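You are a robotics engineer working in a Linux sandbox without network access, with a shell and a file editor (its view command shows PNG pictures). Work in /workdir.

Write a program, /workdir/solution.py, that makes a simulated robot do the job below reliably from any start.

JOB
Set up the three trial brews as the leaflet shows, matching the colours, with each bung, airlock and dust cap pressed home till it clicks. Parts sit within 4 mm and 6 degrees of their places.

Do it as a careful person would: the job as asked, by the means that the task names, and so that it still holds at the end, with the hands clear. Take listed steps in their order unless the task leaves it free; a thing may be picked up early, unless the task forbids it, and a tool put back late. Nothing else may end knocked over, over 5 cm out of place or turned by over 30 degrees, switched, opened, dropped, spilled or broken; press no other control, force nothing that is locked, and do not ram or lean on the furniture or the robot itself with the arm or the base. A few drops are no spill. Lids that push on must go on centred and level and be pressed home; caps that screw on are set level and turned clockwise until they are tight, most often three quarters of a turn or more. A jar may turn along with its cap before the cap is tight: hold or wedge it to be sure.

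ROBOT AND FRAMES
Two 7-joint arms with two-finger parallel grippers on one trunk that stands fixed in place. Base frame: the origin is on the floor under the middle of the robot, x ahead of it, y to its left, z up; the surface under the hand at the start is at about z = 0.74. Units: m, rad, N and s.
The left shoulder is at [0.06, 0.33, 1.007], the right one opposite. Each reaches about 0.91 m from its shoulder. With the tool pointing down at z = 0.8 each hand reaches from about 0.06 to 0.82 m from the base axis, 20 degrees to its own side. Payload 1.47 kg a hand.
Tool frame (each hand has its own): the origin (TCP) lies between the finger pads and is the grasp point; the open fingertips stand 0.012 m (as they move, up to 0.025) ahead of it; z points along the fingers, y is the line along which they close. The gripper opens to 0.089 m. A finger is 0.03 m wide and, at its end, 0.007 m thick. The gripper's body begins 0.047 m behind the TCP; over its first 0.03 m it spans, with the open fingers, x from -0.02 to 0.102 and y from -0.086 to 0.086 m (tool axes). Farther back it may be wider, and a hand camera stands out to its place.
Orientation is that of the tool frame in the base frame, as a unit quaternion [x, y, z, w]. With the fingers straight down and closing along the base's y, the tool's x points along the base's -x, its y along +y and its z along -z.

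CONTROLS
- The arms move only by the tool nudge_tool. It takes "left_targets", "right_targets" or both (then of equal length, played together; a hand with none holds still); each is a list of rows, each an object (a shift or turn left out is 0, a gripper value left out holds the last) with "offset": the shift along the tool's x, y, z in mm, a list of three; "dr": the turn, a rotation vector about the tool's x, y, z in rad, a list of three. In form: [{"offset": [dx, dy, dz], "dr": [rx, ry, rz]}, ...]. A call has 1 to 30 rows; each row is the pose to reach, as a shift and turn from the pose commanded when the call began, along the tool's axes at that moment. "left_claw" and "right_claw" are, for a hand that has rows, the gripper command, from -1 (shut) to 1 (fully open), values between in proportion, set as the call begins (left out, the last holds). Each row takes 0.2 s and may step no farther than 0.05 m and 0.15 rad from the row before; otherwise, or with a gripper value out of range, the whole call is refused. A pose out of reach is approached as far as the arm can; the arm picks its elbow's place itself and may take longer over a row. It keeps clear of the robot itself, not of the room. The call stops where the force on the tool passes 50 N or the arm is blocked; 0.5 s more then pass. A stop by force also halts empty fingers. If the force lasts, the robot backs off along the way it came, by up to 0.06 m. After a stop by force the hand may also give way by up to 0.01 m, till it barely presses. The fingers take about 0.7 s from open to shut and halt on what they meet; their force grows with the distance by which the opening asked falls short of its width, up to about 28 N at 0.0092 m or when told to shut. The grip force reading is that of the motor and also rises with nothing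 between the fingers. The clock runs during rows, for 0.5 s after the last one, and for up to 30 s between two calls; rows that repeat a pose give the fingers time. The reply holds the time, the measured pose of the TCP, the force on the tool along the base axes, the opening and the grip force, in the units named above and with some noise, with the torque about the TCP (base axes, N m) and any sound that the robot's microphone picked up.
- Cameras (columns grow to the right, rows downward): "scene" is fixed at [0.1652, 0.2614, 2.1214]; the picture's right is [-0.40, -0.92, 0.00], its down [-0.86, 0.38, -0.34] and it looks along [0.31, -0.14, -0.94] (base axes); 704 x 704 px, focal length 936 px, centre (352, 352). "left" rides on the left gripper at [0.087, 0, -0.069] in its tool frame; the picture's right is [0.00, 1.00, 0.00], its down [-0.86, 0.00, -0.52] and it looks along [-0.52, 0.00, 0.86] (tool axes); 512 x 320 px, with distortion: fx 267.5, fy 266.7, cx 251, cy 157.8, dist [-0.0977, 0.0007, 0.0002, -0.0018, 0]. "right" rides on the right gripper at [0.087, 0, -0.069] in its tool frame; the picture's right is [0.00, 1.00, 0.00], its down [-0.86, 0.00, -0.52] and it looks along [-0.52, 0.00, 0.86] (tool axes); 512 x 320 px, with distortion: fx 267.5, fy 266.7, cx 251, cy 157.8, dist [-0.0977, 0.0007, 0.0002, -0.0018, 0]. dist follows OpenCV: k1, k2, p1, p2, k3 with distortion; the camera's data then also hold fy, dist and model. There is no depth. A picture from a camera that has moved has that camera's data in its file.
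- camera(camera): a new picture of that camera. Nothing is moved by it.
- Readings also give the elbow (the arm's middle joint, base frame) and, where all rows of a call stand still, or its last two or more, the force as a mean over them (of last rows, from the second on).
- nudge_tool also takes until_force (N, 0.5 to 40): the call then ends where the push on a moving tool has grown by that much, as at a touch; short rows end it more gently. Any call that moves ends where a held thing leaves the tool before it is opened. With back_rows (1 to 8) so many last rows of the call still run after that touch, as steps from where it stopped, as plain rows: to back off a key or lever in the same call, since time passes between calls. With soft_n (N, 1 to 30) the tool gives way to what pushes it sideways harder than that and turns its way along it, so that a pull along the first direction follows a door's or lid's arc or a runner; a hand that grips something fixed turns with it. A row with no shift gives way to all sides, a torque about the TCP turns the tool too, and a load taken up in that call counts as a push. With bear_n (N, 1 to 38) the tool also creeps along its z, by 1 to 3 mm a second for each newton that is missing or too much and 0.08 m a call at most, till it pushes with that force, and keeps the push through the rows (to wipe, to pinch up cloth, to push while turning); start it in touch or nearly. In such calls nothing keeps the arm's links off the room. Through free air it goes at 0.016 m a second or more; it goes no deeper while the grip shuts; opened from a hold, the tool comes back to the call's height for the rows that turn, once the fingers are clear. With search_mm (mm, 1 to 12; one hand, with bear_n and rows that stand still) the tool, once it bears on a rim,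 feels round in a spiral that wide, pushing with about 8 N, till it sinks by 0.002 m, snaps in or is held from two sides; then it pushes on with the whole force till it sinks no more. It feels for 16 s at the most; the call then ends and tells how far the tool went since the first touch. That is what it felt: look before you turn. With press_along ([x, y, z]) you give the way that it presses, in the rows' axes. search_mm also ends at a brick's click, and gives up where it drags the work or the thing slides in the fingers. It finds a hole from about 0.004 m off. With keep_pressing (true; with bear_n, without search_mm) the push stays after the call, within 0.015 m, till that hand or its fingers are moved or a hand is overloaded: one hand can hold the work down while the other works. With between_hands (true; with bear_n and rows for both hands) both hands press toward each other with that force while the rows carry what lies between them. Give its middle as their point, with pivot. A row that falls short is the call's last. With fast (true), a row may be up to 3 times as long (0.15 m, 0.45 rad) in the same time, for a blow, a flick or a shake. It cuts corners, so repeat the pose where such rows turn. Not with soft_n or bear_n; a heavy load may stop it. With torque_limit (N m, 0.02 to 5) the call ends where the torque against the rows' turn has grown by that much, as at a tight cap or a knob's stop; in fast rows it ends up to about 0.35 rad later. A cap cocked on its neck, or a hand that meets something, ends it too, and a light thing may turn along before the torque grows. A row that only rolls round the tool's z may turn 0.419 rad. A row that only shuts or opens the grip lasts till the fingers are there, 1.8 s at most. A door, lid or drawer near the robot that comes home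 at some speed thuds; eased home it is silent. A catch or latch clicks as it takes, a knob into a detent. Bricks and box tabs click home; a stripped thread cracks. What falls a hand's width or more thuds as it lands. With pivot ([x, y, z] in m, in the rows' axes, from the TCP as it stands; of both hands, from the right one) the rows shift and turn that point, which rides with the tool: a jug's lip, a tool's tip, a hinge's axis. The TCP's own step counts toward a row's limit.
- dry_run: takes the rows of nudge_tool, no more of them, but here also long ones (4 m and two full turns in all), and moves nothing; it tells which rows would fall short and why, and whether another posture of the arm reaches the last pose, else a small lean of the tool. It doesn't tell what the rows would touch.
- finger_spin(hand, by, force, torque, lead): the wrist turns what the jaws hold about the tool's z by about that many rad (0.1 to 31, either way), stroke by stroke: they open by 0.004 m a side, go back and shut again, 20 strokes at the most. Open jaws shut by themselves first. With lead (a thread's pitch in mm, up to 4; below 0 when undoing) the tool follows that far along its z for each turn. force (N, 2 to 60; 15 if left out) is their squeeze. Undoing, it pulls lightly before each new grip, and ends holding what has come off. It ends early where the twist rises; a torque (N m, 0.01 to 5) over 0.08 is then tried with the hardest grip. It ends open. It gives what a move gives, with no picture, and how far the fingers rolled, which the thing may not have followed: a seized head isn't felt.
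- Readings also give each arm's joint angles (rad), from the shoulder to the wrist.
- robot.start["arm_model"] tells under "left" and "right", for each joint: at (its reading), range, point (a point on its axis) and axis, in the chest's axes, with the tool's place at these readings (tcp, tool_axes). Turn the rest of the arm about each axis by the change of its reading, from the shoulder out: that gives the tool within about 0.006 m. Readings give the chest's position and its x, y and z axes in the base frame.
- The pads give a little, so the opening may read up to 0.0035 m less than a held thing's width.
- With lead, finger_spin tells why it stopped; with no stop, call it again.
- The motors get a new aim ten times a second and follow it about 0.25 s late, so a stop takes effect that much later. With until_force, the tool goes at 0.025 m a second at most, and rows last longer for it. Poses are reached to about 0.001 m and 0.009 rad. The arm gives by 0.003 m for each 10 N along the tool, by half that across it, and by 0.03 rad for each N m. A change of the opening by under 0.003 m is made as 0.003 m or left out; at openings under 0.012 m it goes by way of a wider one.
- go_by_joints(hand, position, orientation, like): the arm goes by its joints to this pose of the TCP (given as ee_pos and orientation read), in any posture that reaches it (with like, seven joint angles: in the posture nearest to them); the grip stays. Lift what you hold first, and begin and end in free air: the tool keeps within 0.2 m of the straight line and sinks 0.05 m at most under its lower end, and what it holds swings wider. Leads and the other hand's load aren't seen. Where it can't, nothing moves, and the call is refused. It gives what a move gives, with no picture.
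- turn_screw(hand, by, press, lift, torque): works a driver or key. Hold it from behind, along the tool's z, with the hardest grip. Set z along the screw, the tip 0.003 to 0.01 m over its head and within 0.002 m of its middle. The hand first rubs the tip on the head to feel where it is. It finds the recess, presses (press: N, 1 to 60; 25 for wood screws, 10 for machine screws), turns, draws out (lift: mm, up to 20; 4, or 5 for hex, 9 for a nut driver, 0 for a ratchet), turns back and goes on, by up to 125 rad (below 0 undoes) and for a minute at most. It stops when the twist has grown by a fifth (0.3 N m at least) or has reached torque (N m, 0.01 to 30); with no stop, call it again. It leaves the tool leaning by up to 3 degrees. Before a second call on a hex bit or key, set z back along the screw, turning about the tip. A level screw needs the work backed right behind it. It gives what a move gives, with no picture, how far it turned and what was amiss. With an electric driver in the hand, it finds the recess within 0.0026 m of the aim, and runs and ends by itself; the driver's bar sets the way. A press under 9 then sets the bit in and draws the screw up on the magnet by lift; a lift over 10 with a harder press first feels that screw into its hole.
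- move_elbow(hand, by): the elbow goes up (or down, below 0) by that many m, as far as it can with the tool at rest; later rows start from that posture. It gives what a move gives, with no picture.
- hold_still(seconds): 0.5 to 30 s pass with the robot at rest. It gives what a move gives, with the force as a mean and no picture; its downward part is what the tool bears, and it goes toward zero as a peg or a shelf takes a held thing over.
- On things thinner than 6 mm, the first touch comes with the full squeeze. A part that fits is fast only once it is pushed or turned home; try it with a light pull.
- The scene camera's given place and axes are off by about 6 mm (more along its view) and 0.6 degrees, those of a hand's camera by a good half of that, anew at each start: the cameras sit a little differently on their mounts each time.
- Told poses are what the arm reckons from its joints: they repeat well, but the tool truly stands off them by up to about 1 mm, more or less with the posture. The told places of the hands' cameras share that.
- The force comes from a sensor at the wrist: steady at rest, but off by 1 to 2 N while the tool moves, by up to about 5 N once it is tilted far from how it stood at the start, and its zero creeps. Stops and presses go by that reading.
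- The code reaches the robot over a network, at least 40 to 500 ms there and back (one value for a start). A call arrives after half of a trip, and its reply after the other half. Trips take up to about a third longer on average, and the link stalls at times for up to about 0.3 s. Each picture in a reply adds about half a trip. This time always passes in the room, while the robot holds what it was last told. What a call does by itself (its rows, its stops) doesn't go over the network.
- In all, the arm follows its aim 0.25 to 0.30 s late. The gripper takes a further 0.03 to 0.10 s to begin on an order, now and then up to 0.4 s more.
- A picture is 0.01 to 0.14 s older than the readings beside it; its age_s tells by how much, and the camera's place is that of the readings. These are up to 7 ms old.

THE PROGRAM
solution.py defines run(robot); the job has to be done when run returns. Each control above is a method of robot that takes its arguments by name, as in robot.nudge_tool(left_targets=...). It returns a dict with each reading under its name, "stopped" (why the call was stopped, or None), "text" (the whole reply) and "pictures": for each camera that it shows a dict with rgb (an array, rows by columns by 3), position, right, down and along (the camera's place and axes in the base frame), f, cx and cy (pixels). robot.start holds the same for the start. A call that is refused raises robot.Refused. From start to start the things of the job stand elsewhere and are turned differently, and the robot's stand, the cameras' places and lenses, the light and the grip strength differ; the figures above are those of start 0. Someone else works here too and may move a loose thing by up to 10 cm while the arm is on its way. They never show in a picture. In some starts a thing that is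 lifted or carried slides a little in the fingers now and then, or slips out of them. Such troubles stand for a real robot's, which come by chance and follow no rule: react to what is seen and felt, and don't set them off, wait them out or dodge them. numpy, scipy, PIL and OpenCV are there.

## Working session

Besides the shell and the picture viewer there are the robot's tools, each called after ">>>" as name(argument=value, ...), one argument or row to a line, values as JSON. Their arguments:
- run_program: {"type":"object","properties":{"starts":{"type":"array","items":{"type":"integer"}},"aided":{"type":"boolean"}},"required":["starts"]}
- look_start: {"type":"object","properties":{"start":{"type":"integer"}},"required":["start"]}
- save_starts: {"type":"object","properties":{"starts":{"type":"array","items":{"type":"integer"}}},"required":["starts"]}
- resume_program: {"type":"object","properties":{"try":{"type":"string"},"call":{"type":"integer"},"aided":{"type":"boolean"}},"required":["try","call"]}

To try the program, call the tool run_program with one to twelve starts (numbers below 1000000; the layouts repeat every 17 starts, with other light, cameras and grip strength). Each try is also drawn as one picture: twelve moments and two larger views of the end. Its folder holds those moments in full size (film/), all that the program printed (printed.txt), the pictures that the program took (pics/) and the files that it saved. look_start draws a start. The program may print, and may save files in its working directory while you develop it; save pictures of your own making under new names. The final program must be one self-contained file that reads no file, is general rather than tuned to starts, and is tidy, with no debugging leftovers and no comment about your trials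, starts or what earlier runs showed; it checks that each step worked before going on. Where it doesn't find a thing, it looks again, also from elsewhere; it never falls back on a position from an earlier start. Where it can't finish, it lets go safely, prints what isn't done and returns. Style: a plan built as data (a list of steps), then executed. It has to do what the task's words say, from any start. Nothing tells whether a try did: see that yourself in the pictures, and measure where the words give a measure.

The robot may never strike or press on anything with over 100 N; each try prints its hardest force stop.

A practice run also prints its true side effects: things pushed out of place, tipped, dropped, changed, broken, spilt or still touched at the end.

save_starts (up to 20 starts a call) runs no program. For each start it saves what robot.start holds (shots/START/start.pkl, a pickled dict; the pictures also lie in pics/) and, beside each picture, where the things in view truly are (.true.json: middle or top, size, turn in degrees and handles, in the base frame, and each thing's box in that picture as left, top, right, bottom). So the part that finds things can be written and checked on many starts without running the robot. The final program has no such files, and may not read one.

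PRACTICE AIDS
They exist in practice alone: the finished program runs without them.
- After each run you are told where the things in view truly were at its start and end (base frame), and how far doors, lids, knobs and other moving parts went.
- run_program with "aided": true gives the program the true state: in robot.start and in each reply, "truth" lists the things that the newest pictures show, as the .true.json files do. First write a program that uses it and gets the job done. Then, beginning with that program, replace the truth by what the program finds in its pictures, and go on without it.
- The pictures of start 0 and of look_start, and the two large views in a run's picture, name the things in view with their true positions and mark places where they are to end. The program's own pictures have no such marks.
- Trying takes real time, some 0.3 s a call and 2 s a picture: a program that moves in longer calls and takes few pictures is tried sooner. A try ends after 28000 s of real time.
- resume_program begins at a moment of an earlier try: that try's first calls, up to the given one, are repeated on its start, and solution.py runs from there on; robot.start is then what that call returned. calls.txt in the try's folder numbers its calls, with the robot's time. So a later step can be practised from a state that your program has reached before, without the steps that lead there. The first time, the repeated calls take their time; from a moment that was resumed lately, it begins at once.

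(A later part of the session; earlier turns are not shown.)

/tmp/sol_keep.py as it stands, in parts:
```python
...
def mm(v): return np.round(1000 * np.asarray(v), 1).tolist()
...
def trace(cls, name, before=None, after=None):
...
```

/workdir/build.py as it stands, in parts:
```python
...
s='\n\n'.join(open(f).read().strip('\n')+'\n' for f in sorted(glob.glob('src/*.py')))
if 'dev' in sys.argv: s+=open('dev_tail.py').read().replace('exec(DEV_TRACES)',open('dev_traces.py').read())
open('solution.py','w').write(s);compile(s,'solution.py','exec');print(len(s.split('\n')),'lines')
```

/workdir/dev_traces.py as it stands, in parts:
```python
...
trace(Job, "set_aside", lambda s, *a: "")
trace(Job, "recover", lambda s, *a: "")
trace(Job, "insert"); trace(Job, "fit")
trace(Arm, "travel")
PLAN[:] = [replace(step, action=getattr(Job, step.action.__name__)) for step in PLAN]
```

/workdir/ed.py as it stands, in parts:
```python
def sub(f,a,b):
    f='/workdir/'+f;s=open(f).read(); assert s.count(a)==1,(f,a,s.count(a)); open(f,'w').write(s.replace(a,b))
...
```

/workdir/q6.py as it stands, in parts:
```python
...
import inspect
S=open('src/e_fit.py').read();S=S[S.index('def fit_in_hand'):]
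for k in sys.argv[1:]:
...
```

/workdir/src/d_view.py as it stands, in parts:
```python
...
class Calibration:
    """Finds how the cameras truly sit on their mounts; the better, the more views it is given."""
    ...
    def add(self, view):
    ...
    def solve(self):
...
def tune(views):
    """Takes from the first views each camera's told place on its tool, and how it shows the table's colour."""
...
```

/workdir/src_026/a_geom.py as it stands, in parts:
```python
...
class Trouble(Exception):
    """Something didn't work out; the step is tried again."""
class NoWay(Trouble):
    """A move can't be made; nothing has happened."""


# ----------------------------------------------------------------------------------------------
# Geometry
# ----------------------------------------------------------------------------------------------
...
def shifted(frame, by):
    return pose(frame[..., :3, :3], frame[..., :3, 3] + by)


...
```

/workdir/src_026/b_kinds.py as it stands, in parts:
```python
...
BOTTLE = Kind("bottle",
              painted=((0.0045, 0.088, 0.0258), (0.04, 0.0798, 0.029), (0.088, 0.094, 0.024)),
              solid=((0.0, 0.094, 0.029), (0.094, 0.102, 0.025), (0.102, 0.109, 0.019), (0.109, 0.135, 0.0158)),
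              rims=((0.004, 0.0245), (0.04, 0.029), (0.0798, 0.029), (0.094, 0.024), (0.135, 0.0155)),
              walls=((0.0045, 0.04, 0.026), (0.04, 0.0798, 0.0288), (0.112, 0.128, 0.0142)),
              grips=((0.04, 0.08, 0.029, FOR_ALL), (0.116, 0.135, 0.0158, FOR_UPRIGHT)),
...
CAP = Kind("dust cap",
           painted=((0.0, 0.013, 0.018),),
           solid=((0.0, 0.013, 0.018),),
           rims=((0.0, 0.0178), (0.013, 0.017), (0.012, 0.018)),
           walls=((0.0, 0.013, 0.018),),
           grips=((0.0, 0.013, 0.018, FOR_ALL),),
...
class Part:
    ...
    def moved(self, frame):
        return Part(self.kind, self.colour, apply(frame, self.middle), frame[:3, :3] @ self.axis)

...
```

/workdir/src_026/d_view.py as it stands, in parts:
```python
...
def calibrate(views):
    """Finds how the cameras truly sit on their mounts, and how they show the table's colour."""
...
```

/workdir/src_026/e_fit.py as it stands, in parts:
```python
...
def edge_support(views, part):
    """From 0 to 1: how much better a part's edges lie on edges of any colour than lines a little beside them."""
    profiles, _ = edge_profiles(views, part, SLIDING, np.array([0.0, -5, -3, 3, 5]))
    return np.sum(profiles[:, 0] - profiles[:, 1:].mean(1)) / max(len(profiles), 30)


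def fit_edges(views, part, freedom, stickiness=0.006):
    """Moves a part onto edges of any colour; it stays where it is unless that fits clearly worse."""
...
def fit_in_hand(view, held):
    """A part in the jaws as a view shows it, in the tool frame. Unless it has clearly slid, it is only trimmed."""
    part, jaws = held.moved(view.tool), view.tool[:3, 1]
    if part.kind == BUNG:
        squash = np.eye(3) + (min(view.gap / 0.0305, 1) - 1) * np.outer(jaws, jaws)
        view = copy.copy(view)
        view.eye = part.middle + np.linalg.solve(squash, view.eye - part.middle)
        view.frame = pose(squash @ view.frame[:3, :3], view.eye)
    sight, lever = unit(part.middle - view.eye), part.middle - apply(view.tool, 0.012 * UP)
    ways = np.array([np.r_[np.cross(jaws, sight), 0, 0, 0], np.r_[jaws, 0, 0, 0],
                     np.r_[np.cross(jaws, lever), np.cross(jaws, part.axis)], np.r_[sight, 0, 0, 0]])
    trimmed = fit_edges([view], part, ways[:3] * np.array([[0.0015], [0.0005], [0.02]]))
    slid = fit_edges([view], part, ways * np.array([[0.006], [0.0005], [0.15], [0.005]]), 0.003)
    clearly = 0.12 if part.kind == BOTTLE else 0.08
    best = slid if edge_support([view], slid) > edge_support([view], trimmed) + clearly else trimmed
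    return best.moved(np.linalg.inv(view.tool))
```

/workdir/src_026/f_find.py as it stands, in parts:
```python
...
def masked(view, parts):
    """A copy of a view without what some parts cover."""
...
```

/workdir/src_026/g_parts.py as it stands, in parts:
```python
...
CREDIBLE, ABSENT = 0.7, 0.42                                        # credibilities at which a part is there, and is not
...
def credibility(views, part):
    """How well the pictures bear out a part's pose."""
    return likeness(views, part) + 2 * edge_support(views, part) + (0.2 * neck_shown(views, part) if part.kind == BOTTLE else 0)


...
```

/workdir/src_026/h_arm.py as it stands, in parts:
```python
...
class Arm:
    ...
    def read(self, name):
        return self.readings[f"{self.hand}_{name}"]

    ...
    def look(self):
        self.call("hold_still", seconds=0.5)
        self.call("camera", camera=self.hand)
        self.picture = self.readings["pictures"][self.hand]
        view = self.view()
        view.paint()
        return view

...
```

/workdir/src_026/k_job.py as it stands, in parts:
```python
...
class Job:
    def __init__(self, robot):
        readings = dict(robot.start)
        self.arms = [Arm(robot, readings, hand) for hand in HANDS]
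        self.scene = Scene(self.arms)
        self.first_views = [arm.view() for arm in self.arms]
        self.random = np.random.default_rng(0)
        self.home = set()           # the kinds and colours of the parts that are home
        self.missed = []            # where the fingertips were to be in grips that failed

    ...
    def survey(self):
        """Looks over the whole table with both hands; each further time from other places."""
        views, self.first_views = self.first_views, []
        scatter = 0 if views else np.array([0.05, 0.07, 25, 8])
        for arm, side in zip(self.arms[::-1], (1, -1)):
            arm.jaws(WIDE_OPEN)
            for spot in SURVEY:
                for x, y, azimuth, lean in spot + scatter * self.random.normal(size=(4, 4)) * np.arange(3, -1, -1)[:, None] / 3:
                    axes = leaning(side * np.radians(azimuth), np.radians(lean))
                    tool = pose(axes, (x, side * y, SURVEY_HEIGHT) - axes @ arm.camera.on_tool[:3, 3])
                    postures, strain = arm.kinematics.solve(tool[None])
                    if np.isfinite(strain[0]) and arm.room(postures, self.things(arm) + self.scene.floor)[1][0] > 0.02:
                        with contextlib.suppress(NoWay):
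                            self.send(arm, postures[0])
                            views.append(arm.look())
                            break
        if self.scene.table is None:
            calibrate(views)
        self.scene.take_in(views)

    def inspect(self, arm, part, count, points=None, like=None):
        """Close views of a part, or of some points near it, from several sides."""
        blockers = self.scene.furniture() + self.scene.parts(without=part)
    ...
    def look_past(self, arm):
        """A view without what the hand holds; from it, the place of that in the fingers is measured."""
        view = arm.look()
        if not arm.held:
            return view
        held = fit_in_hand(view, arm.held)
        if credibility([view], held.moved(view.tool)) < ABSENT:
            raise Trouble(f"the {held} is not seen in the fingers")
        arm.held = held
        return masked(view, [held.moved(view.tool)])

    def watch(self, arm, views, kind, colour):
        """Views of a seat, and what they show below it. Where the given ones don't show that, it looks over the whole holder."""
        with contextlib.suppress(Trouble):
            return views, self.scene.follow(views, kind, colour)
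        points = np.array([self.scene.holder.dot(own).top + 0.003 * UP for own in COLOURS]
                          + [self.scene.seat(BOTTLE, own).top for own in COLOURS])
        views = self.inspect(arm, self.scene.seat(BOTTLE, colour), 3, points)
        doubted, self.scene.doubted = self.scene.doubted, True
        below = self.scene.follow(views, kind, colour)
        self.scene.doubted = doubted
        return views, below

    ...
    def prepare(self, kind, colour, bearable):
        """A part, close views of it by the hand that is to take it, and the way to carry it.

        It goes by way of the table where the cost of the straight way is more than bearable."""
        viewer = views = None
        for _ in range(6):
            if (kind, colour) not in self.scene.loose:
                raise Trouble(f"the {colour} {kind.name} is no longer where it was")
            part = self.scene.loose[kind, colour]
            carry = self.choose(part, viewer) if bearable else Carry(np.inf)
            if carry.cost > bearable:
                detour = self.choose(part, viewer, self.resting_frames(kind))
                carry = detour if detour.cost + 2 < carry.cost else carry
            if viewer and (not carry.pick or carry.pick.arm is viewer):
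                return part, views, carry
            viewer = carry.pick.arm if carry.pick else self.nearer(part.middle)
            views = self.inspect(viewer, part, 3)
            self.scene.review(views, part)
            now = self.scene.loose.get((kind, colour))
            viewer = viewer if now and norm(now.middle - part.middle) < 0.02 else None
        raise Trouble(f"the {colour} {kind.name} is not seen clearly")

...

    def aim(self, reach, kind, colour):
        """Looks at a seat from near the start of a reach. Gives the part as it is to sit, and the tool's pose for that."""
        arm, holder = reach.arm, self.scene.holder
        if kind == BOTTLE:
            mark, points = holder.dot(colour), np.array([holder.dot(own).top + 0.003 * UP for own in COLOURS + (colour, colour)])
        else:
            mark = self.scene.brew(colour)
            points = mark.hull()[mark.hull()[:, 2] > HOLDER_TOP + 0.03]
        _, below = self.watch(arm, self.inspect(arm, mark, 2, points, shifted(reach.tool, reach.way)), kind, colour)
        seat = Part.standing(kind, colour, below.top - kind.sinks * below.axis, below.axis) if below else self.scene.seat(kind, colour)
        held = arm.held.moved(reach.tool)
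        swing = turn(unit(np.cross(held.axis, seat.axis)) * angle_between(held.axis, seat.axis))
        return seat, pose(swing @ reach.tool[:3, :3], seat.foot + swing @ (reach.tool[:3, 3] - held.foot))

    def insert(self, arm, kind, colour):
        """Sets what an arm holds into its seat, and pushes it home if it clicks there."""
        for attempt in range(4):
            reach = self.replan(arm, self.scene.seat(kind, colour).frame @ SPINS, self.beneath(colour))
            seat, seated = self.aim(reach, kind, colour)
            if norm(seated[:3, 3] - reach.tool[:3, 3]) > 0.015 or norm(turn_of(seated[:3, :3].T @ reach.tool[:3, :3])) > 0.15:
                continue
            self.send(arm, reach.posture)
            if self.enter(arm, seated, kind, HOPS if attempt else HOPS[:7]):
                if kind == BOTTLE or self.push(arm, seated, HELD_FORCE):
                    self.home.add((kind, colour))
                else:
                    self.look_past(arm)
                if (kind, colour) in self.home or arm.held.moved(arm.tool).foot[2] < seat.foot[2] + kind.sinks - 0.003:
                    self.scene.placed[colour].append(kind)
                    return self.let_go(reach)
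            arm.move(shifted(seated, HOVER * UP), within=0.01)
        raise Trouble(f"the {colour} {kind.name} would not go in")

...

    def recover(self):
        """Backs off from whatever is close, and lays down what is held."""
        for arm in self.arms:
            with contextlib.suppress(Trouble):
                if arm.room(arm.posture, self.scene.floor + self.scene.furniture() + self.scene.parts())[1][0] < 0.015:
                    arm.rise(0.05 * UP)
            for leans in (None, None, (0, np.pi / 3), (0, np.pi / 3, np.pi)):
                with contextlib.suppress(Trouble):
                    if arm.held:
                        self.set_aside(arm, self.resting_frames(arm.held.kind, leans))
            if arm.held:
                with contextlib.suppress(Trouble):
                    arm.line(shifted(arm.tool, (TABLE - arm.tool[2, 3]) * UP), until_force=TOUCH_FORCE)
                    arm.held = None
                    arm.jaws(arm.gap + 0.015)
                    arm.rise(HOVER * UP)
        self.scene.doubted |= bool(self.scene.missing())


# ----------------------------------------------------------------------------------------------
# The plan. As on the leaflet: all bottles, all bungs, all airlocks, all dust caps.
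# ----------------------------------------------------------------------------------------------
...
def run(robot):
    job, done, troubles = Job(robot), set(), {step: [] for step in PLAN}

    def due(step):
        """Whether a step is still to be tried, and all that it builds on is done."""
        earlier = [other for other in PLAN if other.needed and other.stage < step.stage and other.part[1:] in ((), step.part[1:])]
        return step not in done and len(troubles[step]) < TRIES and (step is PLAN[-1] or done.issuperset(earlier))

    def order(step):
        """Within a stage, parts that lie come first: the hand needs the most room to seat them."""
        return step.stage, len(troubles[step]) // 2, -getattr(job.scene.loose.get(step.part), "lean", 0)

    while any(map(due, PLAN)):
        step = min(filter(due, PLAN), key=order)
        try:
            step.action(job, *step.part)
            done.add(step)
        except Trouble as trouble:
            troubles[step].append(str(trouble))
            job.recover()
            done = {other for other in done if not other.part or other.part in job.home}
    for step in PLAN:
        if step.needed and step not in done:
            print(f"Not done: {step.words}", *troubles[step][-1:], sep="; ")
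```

```bash
cd /workdir && cat > e2.py <<'EOF'
from ed import *
sub('src/e_fit.py','''    clearly = 0.12 if part.kind == BOTTLE else 0.08
    best = slid if edge_support([view], slid) > edge_support([view], trimmed) + clearly else trimmed
''','''    resized = fit_edges([view], trimmed, ways * np.array([[0.0007], [0.0005], [0.01], [0.002]])) if part.kind == CAP else trimmed
    clearly = 0.12 if part.kind == BOTTLE else 0.08
    best = slid if edge_support([view], slid) > edge_support([view], resized) + clearly else trimmed
''')
sub('src/e_fit.py','''Unless it has clearly slid, it is only trimmed."""''','''Unless it has clearly slid, it is only trimmed.

    A cap that merely seems a little larger or smaller has not slid."""''')
f='src/k_job.py'
sub(f,'''        self.first_views = [arm.view() for arm in self.arms]
''','''        self.calibration = Calibration([arm.camera for arm in self.arms])
        self.first_views = [arm.view() for arm in self.arms]
''')
sub(f,'''        if self.scene.table is None:
            calibrate(views)
''','''        if self.scene.table is None:
            for view in views:
                self.calibration.add(view)
            self.calibration.solve()
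            tune(views)
''')
sub(f,'''        view = arm.look()
        if not arm.held:
            return view
        held = fit_in_hand(view, arm.held)
        if credibility([view], held.moved(view.tool)) < ABSENT:
            raise Trouble(f"the {held} is not seen in the fingers")
        arm.held = held
        return masked(view, [held.moved(view.tool)])
''','''        view = arm.look()
        if arm.held:
            held = fit_in_hand(view, arm.held)
            if credibility([view], held.moved(view.tool)) < ABSENT:
                raise Trouble(f"the {held} is not seen in the fingers")
            arm.held, view = held, masked(view, [held.moved(view.tool)])
        self.calibration.add(view)
        return view
''')
sub(f,'''        viewer = views = None
        for _ in range(6):''','''        self.calibration.solve()
        viewer = views = None
        for _ in range(6):''')
sub(f,'''    def aim(self, reach, kind, colour):
        """Looks at a seat from near the start of a reach. Gives the part as it is to sit, and the tool's pose for that."""
        arm, holder = reach.arm, self.scene.holder''','''    def aim(self, reach, kind, colour, attempt):
        """Looks at a seat, in turn from near the start of a reach and from all round.

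        Gives the part as it is to sit, and the tool's pose for that."""
        arm, holder, like = reach.arm, self.scene.holder, None if attempt % 2 else shifted(reach.tool, reach.way)''')
sub(f,'''self.inspect(arm, mark, 2, points, shifted(reach.tool, reach.way))''','''self.inspect(arm, mark, 3 if attempt else 2, points, like)''')
sub(f,'''        for attempt in range(4):
            reach = self.replan''','''        for attempt in range(3):
            reach = self.replan''')
sub(f,'self.aim(reach, kind, colour)','self.aim(reach, kind, colour, attempt)')
sub(f,'''        except Trouble as trouble:
            troubles[step].append(str(trouble))
            job.recover()
''','''        except FAULTS as trouble:
            troubles[step].append(str(trouble))
            job.recover()
''')
s=open(f).read();a=s.index('    def recover(self)');b=s.index('# The plan. As on')
s=s[:a]+s[a:b].replace('suppress(Trouble)','suppress(*FAULTS)')+s[b:];open(f,'w').write(s)
sub('src/a_geom.py','''    """A move can't be made; nothing has happened."""
''','''    """A move can't be made; nothing has happened."""


FAULTS = (Trouble, ValueError, LookupError, cv2.error)              # the others come of pictures that give nothing to fit
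''')
sub('dev_traces.py','''trace(Job, "recover", lambda s, *a: "")''','''trace(Job, "recover", lambda s, *a: "" if isinstance(sys.exc_info()[1], Trouble) else "CRASH " + traceback.format_exc())''')
sub('dev_traces.py','''trace(Arm, "travel")''','''trace(Arm, "travel")
trace(Calibration, "solve", None, lambda s, r: f"{len(s.features)} views {[mm(c.error) for c in s.cameras]}")''')
EOF
python3 e2.py && python3 build.py dev && cat t.py | head -30; cat sm.py; grep -n "calibrate" *.py | grep -v solution | head
```

```text
2304 lines
exec(open('tscene.py').read())
import os
def report(parts,truth,views):
    out=[]
    for name,K in KN.items():
        ts=[t for t in truth if t['name']==name]
        for c in COLOURS:
            p=parts.get((K,c))
            if p is None: out.append(f'  {c} {K.name}: MISSING');continue
            t=min(ts,key=lambda t:norm(p.middle-t['centre']));e=(p.middle-t['centre'])*1000;dt=np.degrees(p.lean)-t['tilt']
            cr=credibility(showing(views,p.middle),p)
            if norm(e)>3 or abs(dt)>6 or cr<1.2: out.append(f'  {c} {K.name}: cred {cr:.2f} err {e.round(1)} tilt {np.degrees(p.lean):.0f} true {t["tilt"]} at {t["centre"]}')
    return out
for d in RUNS[int(sys.argv[1])::2]:
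    fn=f"v/scene{d.split('start')[1]}.pkl"
    if os.path.exists(fn): os.remove(fn)
    t0=time.time();job,views,truth=getjob(d)
    print(d,round(time.time()-t0));print('\n'.join(report(job.scene.loose,truth,views)),flush=True)
# summary of logs: python3 sm.py 019
import sys,glob,re
for d in sorted(glob.glob(f'runs/{sys.argv[1]}_*'),key=lambda d:int(d.split('start')[1])):
    L=open(d+'/log.txt').read().split('\n')
    print('==',d,[l for l in L if 'END' in l or 'CRASH' in l][-1:], 'surveys',sum(l.strip().endswith(' survey') for l in L),'detours',sum('DETOUR' in l for l in L),'presses',sum(' press ' in l for l in L),'probes',sum('= probe' in l for l in L))
    for l in L:
        if ('TROUBLE' in l and 'no clear way' not in l) or ('!' in l and 'snap' not in l) or 'NOT SEEN' in l or 'make_room' in l: print('   ',l[:170])
data.py:50:    cams,views,truth=load('runs/005_start10');calibrate(views);ex=[]
e1.py:3:a=s.index('def matched_rays');b=s.index('def meeting');c=s.index('def calibrate')
e1.py:6:    """What is kept of a view to calibrate its camera."""
e2.py:17:            calibrate(views)
q15.py:9:        t=time.time();calibrate(views[:count])
```

>>> run_program(
  starts=[34,35,37,38,40,42,45,47,48,50],
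  aided=true,
)

```text
start 34: the program ran to its end; ended at 1146 s after 709 calls; force stops 0; side effects: none; picture: runs/027_start34/film.png
truly, at the start (base frame, m): bottle holder middle [0.663, -0.006, 0.76], turned 9.0 degrees; trial bottle middle [0.757, 0.4, 0.817], turned -141.0 degrees; trial bottle middle [0.722, 0.251, 0.817], turned 59.0 degrees; trial bottle middle [0.463, 0.372, 0.769], turned 110.0 degrees; bored bung middle [0.761, -0.127, 0.754], turned -54.0 degrees; airlock middle [0.729, -0.202, 0.788], turned 81.0 degrees; dust cap middle [0.616, -0.339, 0.756], turned 104.0 degrees; bored bung middle [0.587, -0.123, 0.755], turned 179.0 degrees; airlock middle [0.844, -0.195, 0.754], turned -177.0 degrees; dust cap middle [0.673, -0.332, 0.756], turned -90.0 degrees; bored bung middle [0.55, -0.276, 0.755], turned -81.0 degrees; airlock middle [0.695, -0.258, 0.765], turned -138.0 degrees; dust cap middle [0.673, -0.188, 0.756], turned -90.0 degrees; bottle board middle [0.689, 0.339, 0.745], turned -75.0 degrees; airlock board middle [0.678, -0.26, 0.756], turned -90.0 degrees
truly, at the end (base frame, m): bottle holder middle [0.664, -0.005, 0.76], turned 9.0 degrees; trial bottle middle [0.576, -0.02, 0.821], turned 158.0 degrees; trial bottle middle [0.664, -0.006, 0.821], turned 44.0 degrees; trial bottle middle [0.753, 0.01, 0.821], turned -167.0 degrees; bored bung middle [0.576, -0.02, 0.889], turned -26.0 degrees; airlock middle [0.576, -0.02, 0.919], turned 110.0 degrees; dust cap middle [0.576, -0.02, 0.954], turned 149.0 degrees; bored bung middle [0.664, -0.006, 0.889], turned 109.0 degrees; airlock middle [0.664, -0.006, 0.919], turned -75.0 degrees; dust cap middle [0.664, -0.006, 0.954], turned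 -105.0 degrees; bored bung middle [0.753, 0.01, 0.889], turned 109.0 degrees; airlock middle [0.753, 0.01, 0.919], turned -151.0 degrees; dust cap middle [0.753, 0.01, 0.954], turned -60.0 degrees

start 35: the program ran to its end; ended at 1744 s after 1211 calls; force stops 0; side effects: none; picture: runs/027_start35/film.png
truly, at the start (base frame, m): bottle holder middle [0.67, 0.103, 0.76], turned 178.0 degrees; trial bottle middle [0.698, 0.479, 0.817], turned -75.0 degrees; trial bottle middle [0.606, 0.203, 0.784], turned 55.0 degrees; trial bottle middle [0.598, 0.594, 0.769], turned -6.0 degrees; bored bung middle [0.59, -0.237, 0.764], turned -10.0 degrees; airlock middle [0.584, -0.088, 0.762], turned 131.0 degrees; dust cap middle [0.794, -0.224, 0.753], turned 157.0 degrees; bored bung middle [0.579, -0.153, 0.764], turned -54.0 degrees; airlock middle [0.683, -0.229, 0.764], turned 87.0 degrees; dust cap middle [0.661, -0.264, 0.756], turned 79.0 degrees; bored bung middle [0.713, -0.173, 0.764], turned 112.0 degrees; airlock middle [0.713, -0.325, 0.765], turned 16.0 degrees; dust cap middle [0.65, -0.106, 0.756], turned -93.0 degrees; bottle board middle [0.637, 0.387, 0.745], turned -95.0 degrees
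truly, at the end (base frame, m): bottle holder middle [0.671, 0.103, 0.76], turned 178.0 degrees; trial bottle middle [0.761, 0.1, 0.821], turned -150.0 degrees; trial bottle middle [0.672, 0.104, 0.821], turned 80.0 degrees; trial bottle middle [0.58, 0.107, 0.821], turned 11.0 degrees; bored bung middle [0.761, 0.1, 0.889], turned 0.0 degrees; airlock middle [0.761, 0.101, 0.919], turned -123.0 degrees; dust cap middle [0.761, 0.101, 0.954], turned -166.0 degrees; bored bung middle [0.672, 0.104, 0.889], turned -24.0 degrees; airlock middle [0.672, 0.104, 0.919], turned 58.0 degrees; dust cap middle [0.672, 0.104, 0.954], turned 169.0 degrees; bored bung middle [0.58, 0.107, 0.889], turned 138.0 degrees; airlock middle [0.58, 0.107, 0.919], turned -77.0 degrees; dust cap middle [0.58, 0.107, 0.954], turned -109.0 degrees

start 37: the program ran to its end; ended at 1235 s after 877 calls; force stops 0; side effects: none; picture: runs/027_start37/film.png
truly, at the start (base frame, m): bottle holder middle [0.674, -0.069, 0.76], turned -96.0 degrees; trial bottle middle [0.7, 0.326, 0.817], turned 81.0 degrees; trial bottle middle [0.69, 0.09, 0.801], turned 174.0 degrees; trial bottle middle [0.625, 0.239, 0.817], turned -14.0 degrees; bored bung middle [0.591, -0.447, 0.755], turned -98.0 degrees; airlock middle [0.899, -0.271, 0.754], turned -179.0 degrees; dust cap middle [0.709, -0.345, 0.756], turned -136.0 degrees; bored bung middle [0.62, -0.292, 0.764], turned 134.0 degrees; airlock middle [0.803, -0.36, 0.788], turned -90.0 degrees; dust cap middle [0.73, -0.416, 0.756], turned -24.0 degrees; bored bung middle [0.664, -0.403, 0.764], turned -85.0 degrees; airlock middle [0.769, -0.498, 0.758], turned -32.0 degrees; dust cap middle [0.733, -0.267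, 0.756], turned -113.0 degrees; bottle board middle [0.668, 0.258, 0.745], turned -89.0 degrees
truly, at the end (base frame, m): bottle holder middle [0.675, -0.069, 0.76], turned -96.0 degrees; trial bottle middle [0.685, 0.021, 0.821], turned 46.0 degrees; trial bottle middle [0.675, -0.068, 0.821], turned 164.0 degrees; trial bottle middle [0.665, -0.158, 0.821], turned -39.0 degrees; bored bung middle [0.685, 0.021, 0.889], turned 17.0 degrees; airlock middle [0.685, 0.021, 0.919], turned -41.0 degrees; dust cap middle [0.685, 0.021, 0.954], turned -75.0 degrees; bored bung middle [0.675, -0.068, 0.889], turned 152.0 degrees; airlock middle [0.675, -0.068, 0.919], turned -60.0 degrees; dust cap middle [0.675, -0.068, 0.954], turned 14.0 degrees; bored bung middle [0.665, -0.158, 0.889], turned -85.0 degrees; airlock middle [0.665, -0.158, 0.919], turned -48.0 degrees; dust cap middle [0.665, -0.158, 0.954], turned -113.0 degrees

start 38: the program ran to its end; ended at 837 s after 629 calls; force stops 0; side effects: none; picture: runs/027_start38/film.png
truly, at the start (base frame, m): bottle holder middle [0.521, 0.057, 0.76], turned -7.0 degrees; trial bottle middle [0.593, 0.579, 0.769], turned 1.0 degrees; trial bottle middle [0.554, 0.303, 0.817], turned 102.0 degrees; trial bottle middle [0.616, 0.404, 0.817], turned -19.0 degrees; bored bung middle [0.458, -0.219, 0.764], turned -122.0 degrees; airlock middle [0.679, -0.173, 0.788], turned -118.0 degrees; dust cap middle [0.585, -0.216, 0.756], turned 19.0 degrees; bored bung middle [0.546, -0.103, 0.764], turned -118.0 degrees; airlock middle [0.646, -0.237, 0.788], turned -118.0 degrees; dust cap middle [0.548, -0.281, 0.756], turned -21.0 degrees; bored bung middle [0.47, -0.144, 0.754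], turned -165.0 degrees; airlock middle [0.707, -0.335, 0.755], turned 144.0 degrees; dust cap middle [0.641, -0.103, 0.754], turned -102.0 degrees; bottle board middle [0.565, 0.39, 0.745], turned -90.0 degrees; airlock board middle [0.579, -0.202, 0.756], turned -118.0 degrees
truly, at the end (base frame, m): bottle holder middle [0.521, 0.057, 0.76], turned -7.0 degrees; trial bottle middle [0.432, 0.068, 0.821], turned -6.0 degrees; trial bottle middle [0.52, 0.057, 0.821], turned 56.0 degrees; trial bottle middle [0.611, 0.047, 0.821], turned -49.0 degrees; bored bung middle [0.432, 0.068, 0.889], turned -77.0 degrees; airlock middle [0.432, 0.068, 0.919], turned -101.0 degrees; dust cap middle [0.432, 0.068, 0.954], turned 89.0 degrees; bored bung middle [0.52, 0.057, 0.889], turned -119.0 degrees; airlock middle [0.52, 0.057, 0.919], turned -74.0 degrees; dust cap middle [0.52, 0.057, 0.954], turned 31.0 degrees; bored bung middle [0.611, 0.047, 0.889], turned 78.0 degrees; airlock middle [0.611, 0.047, 0.919], turned 152.0 degrees; dust cap middle [0.611, 0.047, 0.954], turned -105.0 degrees

start 40: the program ran to its end; ended at 842 s after 610 calls; force stops 0; side effects: none; picture: runs/027_start40/film.png
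truly, at the start (base frame, m): bottle holder middle [0.497, 0.052, 0.76], turned -139.0 degrees; trial bottle middle [0.697, 0.32, 0.817], turned 24.0 degrees; trial bottle middle [0.551, 0.251, 0.817], turned -94.0 degrees; trial bottle middle [0.436, 0.383, 0.769], turned -101.0 degrees; bored bung middle [0.529, -0.359, 0.764], turned 12.0 degrees; airlock middle [0.695, -0.198, 0.788], turned -87.0 degrees; dust cap middle [0.606, -0.271, 0.756], turned -120.0 degrees; bored bung middle [0.521, -0.177, 0.764], turned -175.0 degrees; airlock middle [0.751, -0.267, 0.775], turned -70.0 degrees; dust cap middle [0.623, -0.346, 0.756], turned -87.0 degrees; bored bung middle [0.69, -0.133, 0.755], turned 3.0 degrees; airlock middle [0.703, -0.341, 0.788], turned -87.0 degrees; dust cap middle [0.596, -0.169, 0.756], turned -92.0 degrees; bottle board middle [0.617, 0.341, 0.745], turned -99.0 degrees
truly, at the end (base frame, m): bottle holder middle [0.496, 0.052, 0.76], turned -139.0 degrees; trial bottle middle [0.564, 0.111, 0.821], turned -23.0 degrees; trial bottle middle [0.497, 0.052, 0.821], turned -109.0 degrees; trial bottle middle [0.428, -0.008, 0.821], turned 126.0 degrees; bored bung middle [0.564, 0.111, 0.889], turned 73.0 degrees; airlock middle [0.564, 0.111, 0.919], turned -52.0 degrees; dust cap middle [0.564, 0.111, 0.954], turned -76.0 degrees; bored bung middle [0.497, 0.052, 0.889], turned -174.0 degrees; airlock middle [0.497, 0.052, 0.919], turned 65.0 degrees; dust cap middle [0.497, 0.052, 0.954], turned -58.0 degrees; bored bung middle [0.428, -0.008, 0.889], turned 45.0 degrees; airlock middle [0.428, -0.008, 0.919], turned -12.0 degrees; dust cap middle [0.428, -0.008, 0.954], turned -104.0 degrees

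start 42: the program ran to its end; ended at 1040 s after 707 calls; force stops 0; side effects: none; picture: runs/027_start42/film.png
truly, at the start (base frame, m): bottle holder middle [0.612, 0.065, 0.76], turned -158.0 degrees; trial bottle middle [0.459, 0.327, 0.769], turned -90.0 degrees; trial bottle middle [0.696, 0.245, 0.817], turned 71.0 degrees; trial bottle middle [0.64, 0.544, 0.769], turned 4.0 degrees; bored bung middle [0.549, -0.313, 0.755], turned -88.0 degrees; airlock middle [0.775, -0.161, 0.788], turned -84.0 degrees; dust cap middle [0.617, -0.275, 0.756], turned 172.0 degrees; bored bung middle [0.517, -0.18, 0.754], turned -87.0 degrees; airlock middle [0.836, -0.224, 0.754], turned 4.0 degrees; dust cap middle [0.656, -0.358, 0.756], turned -137.0 degrees; bored bung middle [0.542, -0.244, 0.755], turned -91.0 degrees; airlock middle [0.835, -0.308, 0.754], turned 177.0 degrees; dust cap middle [0.676, -0.187, 0.756], turned -94.0 degrees; airlock board middle [0.676, -0.259, 0.756], turned -94.0 degrees; bottle board middle [0.668, 0.34, 0.745], turned -90.0 degrees
truly, at the end (base frame, m): bottle holder middle [0.612, 0.065, 0.76], turned -158.0 degrees; trial bottle middle [0.694, 0.099, 0.821], turned 81.0 degrees; trial bottle middle [0.612, 0.066, 0.821], turned 56.0 degrees; trial bottle middle [0.528, 0.031, 0.821], turned 33.0 degrees; bored bung middle [0.694, 0.099, 0.889], turned -178.0 degrees; airlock middle [0.694, 0.099, 0.919], turned -85.0 degrees; dust cap middle [0.694, 0.099, 0.954], turned -179.0 degrees; bored bung middle [0.612, 0.066, 0.889], turned -1.0 degrees; airlock middle [0.612, 0.066, 0.919], turned 88.0 degrees; dust cap middle [0.612, 0.066, 0.954], turned -122.0 degrees; bored bung middle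 [0.528, 0.031, 0.889], turned -114.0 degrees; airlock middle [0.528, 0.031, 0.919], turned 134.0 degrees; dust cap middle [0.528, 0.031, 0.954], turned -49.0 degrees

start 45: the program ran to its end; ended at 1110 s after 740 calls; force stops 0; side effects: none; picture: runs/027_start45/film.png
truly, at the start (base frame, m): bottle holder middle [0.591, -0.053, 0.76], turned 177.0 degrees; trial bottle middle [0.591, 0.197, 0.817], turned -82.0 degrees; trial bottle middle [0.646, 0.023, 0.797], turned 154.0 degrees; trial bottle middle [0.5, 0.201, 0.817], turned 142.0 degrees; bored bung middle [0.476, -0.464, 0.764], turned -101.0 degrees; airlock middle [0.557, -0.312, 0.765], turned 82.0 degrees; dust cap middle [0.484, -0.349, 0.756], turned -79.0 degrees; bored bung middle [0.42, -0.518, 0.754], turned 124.0 degrees; airlock middle [0.616, -0.498, 0.765], turned -153.0 degrees; dust cap middle [0.56, -0.511, 0.756], turned 54.0 degrees; bored bung middle [0.603, -0.427, 0.764], turned 117.0 degrees; airlock middle [0.71, -0.527, 0.755], turned -36.0 degrees; dust cap middle [0.535, -0.422, 0.756], turned -122.0 degrees; bottle board middle [0.542, 0.19, 0.745], turned -82.0 degrees; airlock board middle [0.578, -0.41, 0.756], turned -90.0 degrees
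truly, at the end (base frame, m): bottle holder middle [0.592, -0.053, 0.76], turned 177.0 degrees; trial bottle middle [0.681, -0.058, 0.821], turned -83.0 degrees; trial bottle middle [0.592, -0.053, 0.821], turned -172.0 degrees; trial bottle middle [0.502, -0.047, 0.821], turned 126.0 degrees; airlock middle [0.681, -0.058, 0.919], turned -80.0 degrees; dust cap middle [0.681, -0.058, 0.954], turned -94.0 degrees; bored bung middle [0.593, -0.053, 0.889], turned 20.0 degrees

start 47: the program ran to its end; ended at 952 s after 587 calls; force stops 0; side effects: none; picture: runs/027_start47/film.png
truly, at the start (base frame, m): bottle holder middle [0.625, 0.091, 0.76], turned -12.0 degrees; trial bottle middle [0.698, 0.479, 0.817], turned -67.0 degrees; trial bottle middle [0.552, 0.201, 0.788], turned 170.0 degrees; trial bottle middle [0.7, 0.349, 0.817], turned 32.0 degrees; bored bung middle [0.573, -0.271, 0.764], turned -98.0 degrees; airlock middle [0.741, -0.149, 0.788], turned -98.0 degrees; dust cap middle [0.661, -0.173, 0.756], turned -121.0 degrees; bored bung middle [0.6, -0.099, 0.764], turned -155.0 degrees; airlock middle [0.668, -0.281, 0.765], turned -59.0 degrees; dust cap middle [0.638, -0.326, 0.753], turned -21.0 degrees; bored bung middle [0.638, -0.234, 0.764], turned -9.0 degrees; airlock middle [0.598, -0.155, 0.765], turned -41.0 degrees; dust cap middle [0.678, -0.102, 0.756], turned 30.0 degrees; airlock board middle [0.657, -0.21, 0.756], turned -98.0 degrees
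truly, at the end (base frame, m): bottle holder middle [0.626, 0.091, 0.76], turned -12.0 degrees; trial bottle middle [0.539, 0.11, 0.821], turned -111.0 degrees; trial bottle middle [0.626, 0.09, 0.821], turned -147.0 degrees; trial bottle middle [0.714, 0.072, 0.821], turned -14.0 degrees; bored bung middle [0.539, 0.11, 0.889], turned -55.0 degrees; airlock middle [0.539, 0.11, 0.919], turned -84.0 degrees; dust cap middle [0.539, 0.11, 0.954], turned -76.0 degrees; bored bung middle [0.626, 0.09, 0.889], turned 171.0 degrees; airlock middle [0.626, 0.091, 0.919], turned -102.0 degrees; dust cap middle [0.626, 0.091, 0.954], turned 91.0 degrees; bored bung middle [0.714, 0.072, 0.889], turned 36.0 degrees; airlock middle [0.714, 0.072, 0.919], turned -76.0 degrees; dust cap middle [0.714, 0.072, 0.954], turned 31.0 degrees

start 48: the program ran to its end; ended at 973 s after 708 calls; force stops 0; side effects: none; picture: runs/027_start48/film.png
truly, at the start (base frame, m): bottle holder middle [0.605, 0.114, 0.76], turned 76.0 degrees; trial bottle middle [0.749, 0.447, 0.817], turned -83.0 degrees; trial bottle middle [0.746, 0.19, 0.769], turned -1.0 degrees; trial bottle middle [0.666, 0.476, 0.817], turned -13.0 degrees; bored bung middle [0.618, -0.31, 0.764], turned -1.0 degrees; airlock middle [0.834, -0.139, 0.759], turned 72.0 degrees; dust cap middle [0.688, -0.156, 0.756], turned 85.0 degrees; bored bung middle [0.579, -0.131, 0.764], turned 86.0 degrees; airlock middle [0.851, -0.217, 0.755], turned -180.0 degrees; dust cap middle [0.701, -0.313, 0.756], turned 103.0 degrees; bored bung middle [0.628, -0.142, 0.764], turned -85.0 degrees; airlock middle [0.761, -0.006, 0.755], turned -89.0 degrees; dust cap middle [0.682, -0.095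, 0.755], turned 157.0 degrees; airlock board middle [0.678, -0.21, 0.756], turned -90.0 degrees
truly, at the end (base frame, m): bottle holder middle [0.605, 0.114, 0.76], turned 76.0 degrees; trial bottle middle [0.584, 0.027, 0.821], turned -113.0 degrees; trial bottle middle [0.604, 0.115, 0.821], turned 69.0 degrees; trial bottle middle [0.627, 0.203, 0.821], turned -56.0 degrees; bored bung middle [0.584, 0.027, 0.889], turned 59.0 degrees; airlock middle [0.585, 0.027, 0.919], turned 85.0 degrees; dust cap middle [0.585, 0.027, 0.954], turned 115.0 degrees; bored bung middle [0.604, 0.115, 0.889], turned 102.0 degrees; airlock middle [0.604, 0.115, 0.919], turned 163.0 degrees; dust cap middle [0.604, 0.115, 0.954], turned 178.0 degrees; bored bung middle [0.627, 0.203, 0.889], turned -55.0 degrees; airlock middle [0.627, 0.203, 0.919], turned 148.0 degrees; dust cap middle [0.627, 0.203, 0.954], turned 127.0 degrees

start 50: the program ran to its end; ended at 1090 s after 703 calls; force stops 0; side effects: none; picture: runs/027_start50/film.png
truly, at the start (base frame, m): bottle holder middle [0.546, 0.043, 0.76], turned 24.0 degrees; trial bottle middle [0.622, 0.398, 0.817], turned 72.0 degrees; trial bottle middle [0.548, 0.305, 0.817], turned 114.0 degrees; trial bottle middle [0.566, 0.472, 0.817], turned 14.0 degrees; bored bung middle [0.498, -0.366, 0.754], turned -70.0 degrees; airlock middle [0.699, -0.042, 0.754], turned -88.0 degrees; dust cap middle [0.623, -0.21, 0.756], turned -90.0 degrees; bored bung middle [0.497, -0.082, 0.754], turned -93.0 degrees; airlock middle [0.703, -0.21, 0.788], turned -90.0 degrees; dust cap middle [0.617, -0.328, 0.754], turned -157.0 degrees; bored bung middle [0.571, -0.109, 0.764], turned -139.0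 degrees; airlock middle [0.792, -0.271, 0.755], turned 178.0 degrees; dust cap middle [0.623, -0.138, 0.756], turned -90.0 degrees; bottle board middle [0.621, 0.392, 0.745], turned -76.0 degrees; airlock board middle [0.628, -0.21, 0.756], turned -90.0 degrees
truly, at the end (base frame, m): bottle holder middle [0.546, 0.044, 0.76], turned 24.0 degrees; trial bottle middle [0.464, 0.007, 0.821], turned 42.0 degrees; trial bottle middle [0.547, 0.043, 0.821], turned 67.0 degrees; trial bottle middle [0.629, 0.08, 0.821], turned -45.0 degrees; dust cap middle [0.464, 0.007, 0.954], turned -90.0 degrees; bored bung middle [0.547, 0.043, 0.889], turned -97.0 degrees; airlock middle [0.547, 0.043, 0.919], turned -74.0 degrees; dust cap middle [0.548, 0.043, 0.954], turned -96.0 degrees; bored bung middle [0.629, 0.08, 0.889], turned -137.0 degrees; airlock middle [0.629, 0.08, 0.919], turned -44.0 degrees; dust cap middle [0.63, 0.081, 0.954], turned -105.0 degrees
```

```bash
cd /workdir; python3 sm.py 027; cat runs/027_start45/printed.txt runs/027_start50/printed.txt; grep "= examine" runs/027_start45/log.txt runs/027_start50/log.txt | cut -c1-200
```

```text
== runs/027_start34 [' 702  1146 END cpu 152 MB 267'] surveys 1 detours 3 presses 0 probes 18
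== runs/027_start35 ['1211  1744 END cpu 165 MB 297'] surveys 1 detours 1 presses 1 probes 108
     125   223  TROUBLE in insert : there is no way to look at the yellow dot
     407   617  TROUBLE in insert : the red bottle would not go in
     653   964  TROUBLE in insert : the red bottle would not go in
== runs/027_start37 [' 877  1235 END cpu 180 MB 281'] surveys 1 detours 1 presses 0 probes 53
     369   544  TROUBLE in insert : the blue bottle would not go in
     745  1061  TROUBLE in take : the yellow dust cap is no longer where it was
== runs/027_start38 [' 629   837 END cpu 155 MB 297'] surveys 1 detours 0 presses 2 probes 14
     556   744  ! stopped in row 1 (right hand): the held thing left the tool; the commanded pose is now the measured one 
== runs/027_start40 [' 609   842 END cpu 151 MB 289'] surveys 1 detours 0 presses 1 probes 13
== runs/027_start42 [' 704  1040 END cpu 158 MB 293'] surveys 1 detours 3 presses 0 probes 22
== runs/027_start45 [' 740  1110 END cpu 214 MB 271'] surveys 3 detours 2 presses 0 probes 14
      63   118  TROUBLE in look_past : the yellow airlock is not seen in the fingers
     190   352  TROUBLE in take : the red bottle is no longer where it was
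     389   640  TROUBLE in take : the red bung is no longer where it was
     557   870  = fit_brew NOT SEEN
     557   870  = fit_brew NOT SEEN
== runs/027_start47 [' 585   952 END cpu 146 MB 293'] surveys 1 detours 0 presses 0 probes 12
== runs/027_start48 [' 703   973 END cpu 170 MB 296'] surveys 1 detours 3 presses 0 probes 14
     254   400  TROUBLE in take : the red bung is no longer where it was
== runs/027_start50 [' 702  1090 END cpu 169 MB 271'] surveys 1 detours 2 presses 0 probes 18
     386   628  = fit_brew NOT SEEN
     386   628  = fit_brew NOT SEEN
     409   664  = fit_brew NOT SEEN
runs/027_start45/log.txt: 717  1079  = examine red dust cap at [0.679, -0.056, 0.955] lean 0.1 az 96 | ERR [-1.8, 1.8, 1.1] tilt 0
runs/027_start45/log.txt: 728  1091  = examine yellow dust cap at [0.591, -0.051, 0.956] lean 0.2 az 13 | ERR [-1.9, 2.1, 2.1] tilt 0
runs/027_start45/log.txt: 738  1104  = examine blue dust cap at [0.501, -0.046, 0.956] lean 1.2 az -111 | ERR [-1.3, 1.3, 1.9] tilt 0
runs/027_start50/log.txt: 679  1053  = examine red dust cap at [0.464, 0.007, 0.954] lean 0.2 az 130 | ERR [-0.2, 0.3, -0.3] tilt 0
runs/027_start50/log.txt: 690  1070  = examine yellow dust cap at [0.547, 0.044, 0.953] lean 2.0 az 66 | ERR [-1.1, 1.0, -1.0] tilt 0
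runs/027_start50/log.txt: 701  1085  = examine blue dust cap at [0.63, 0.081, 0.953] lean 1.1 az 112 | ERR [-0.4, 0.2, -0.9] tilt 0
```

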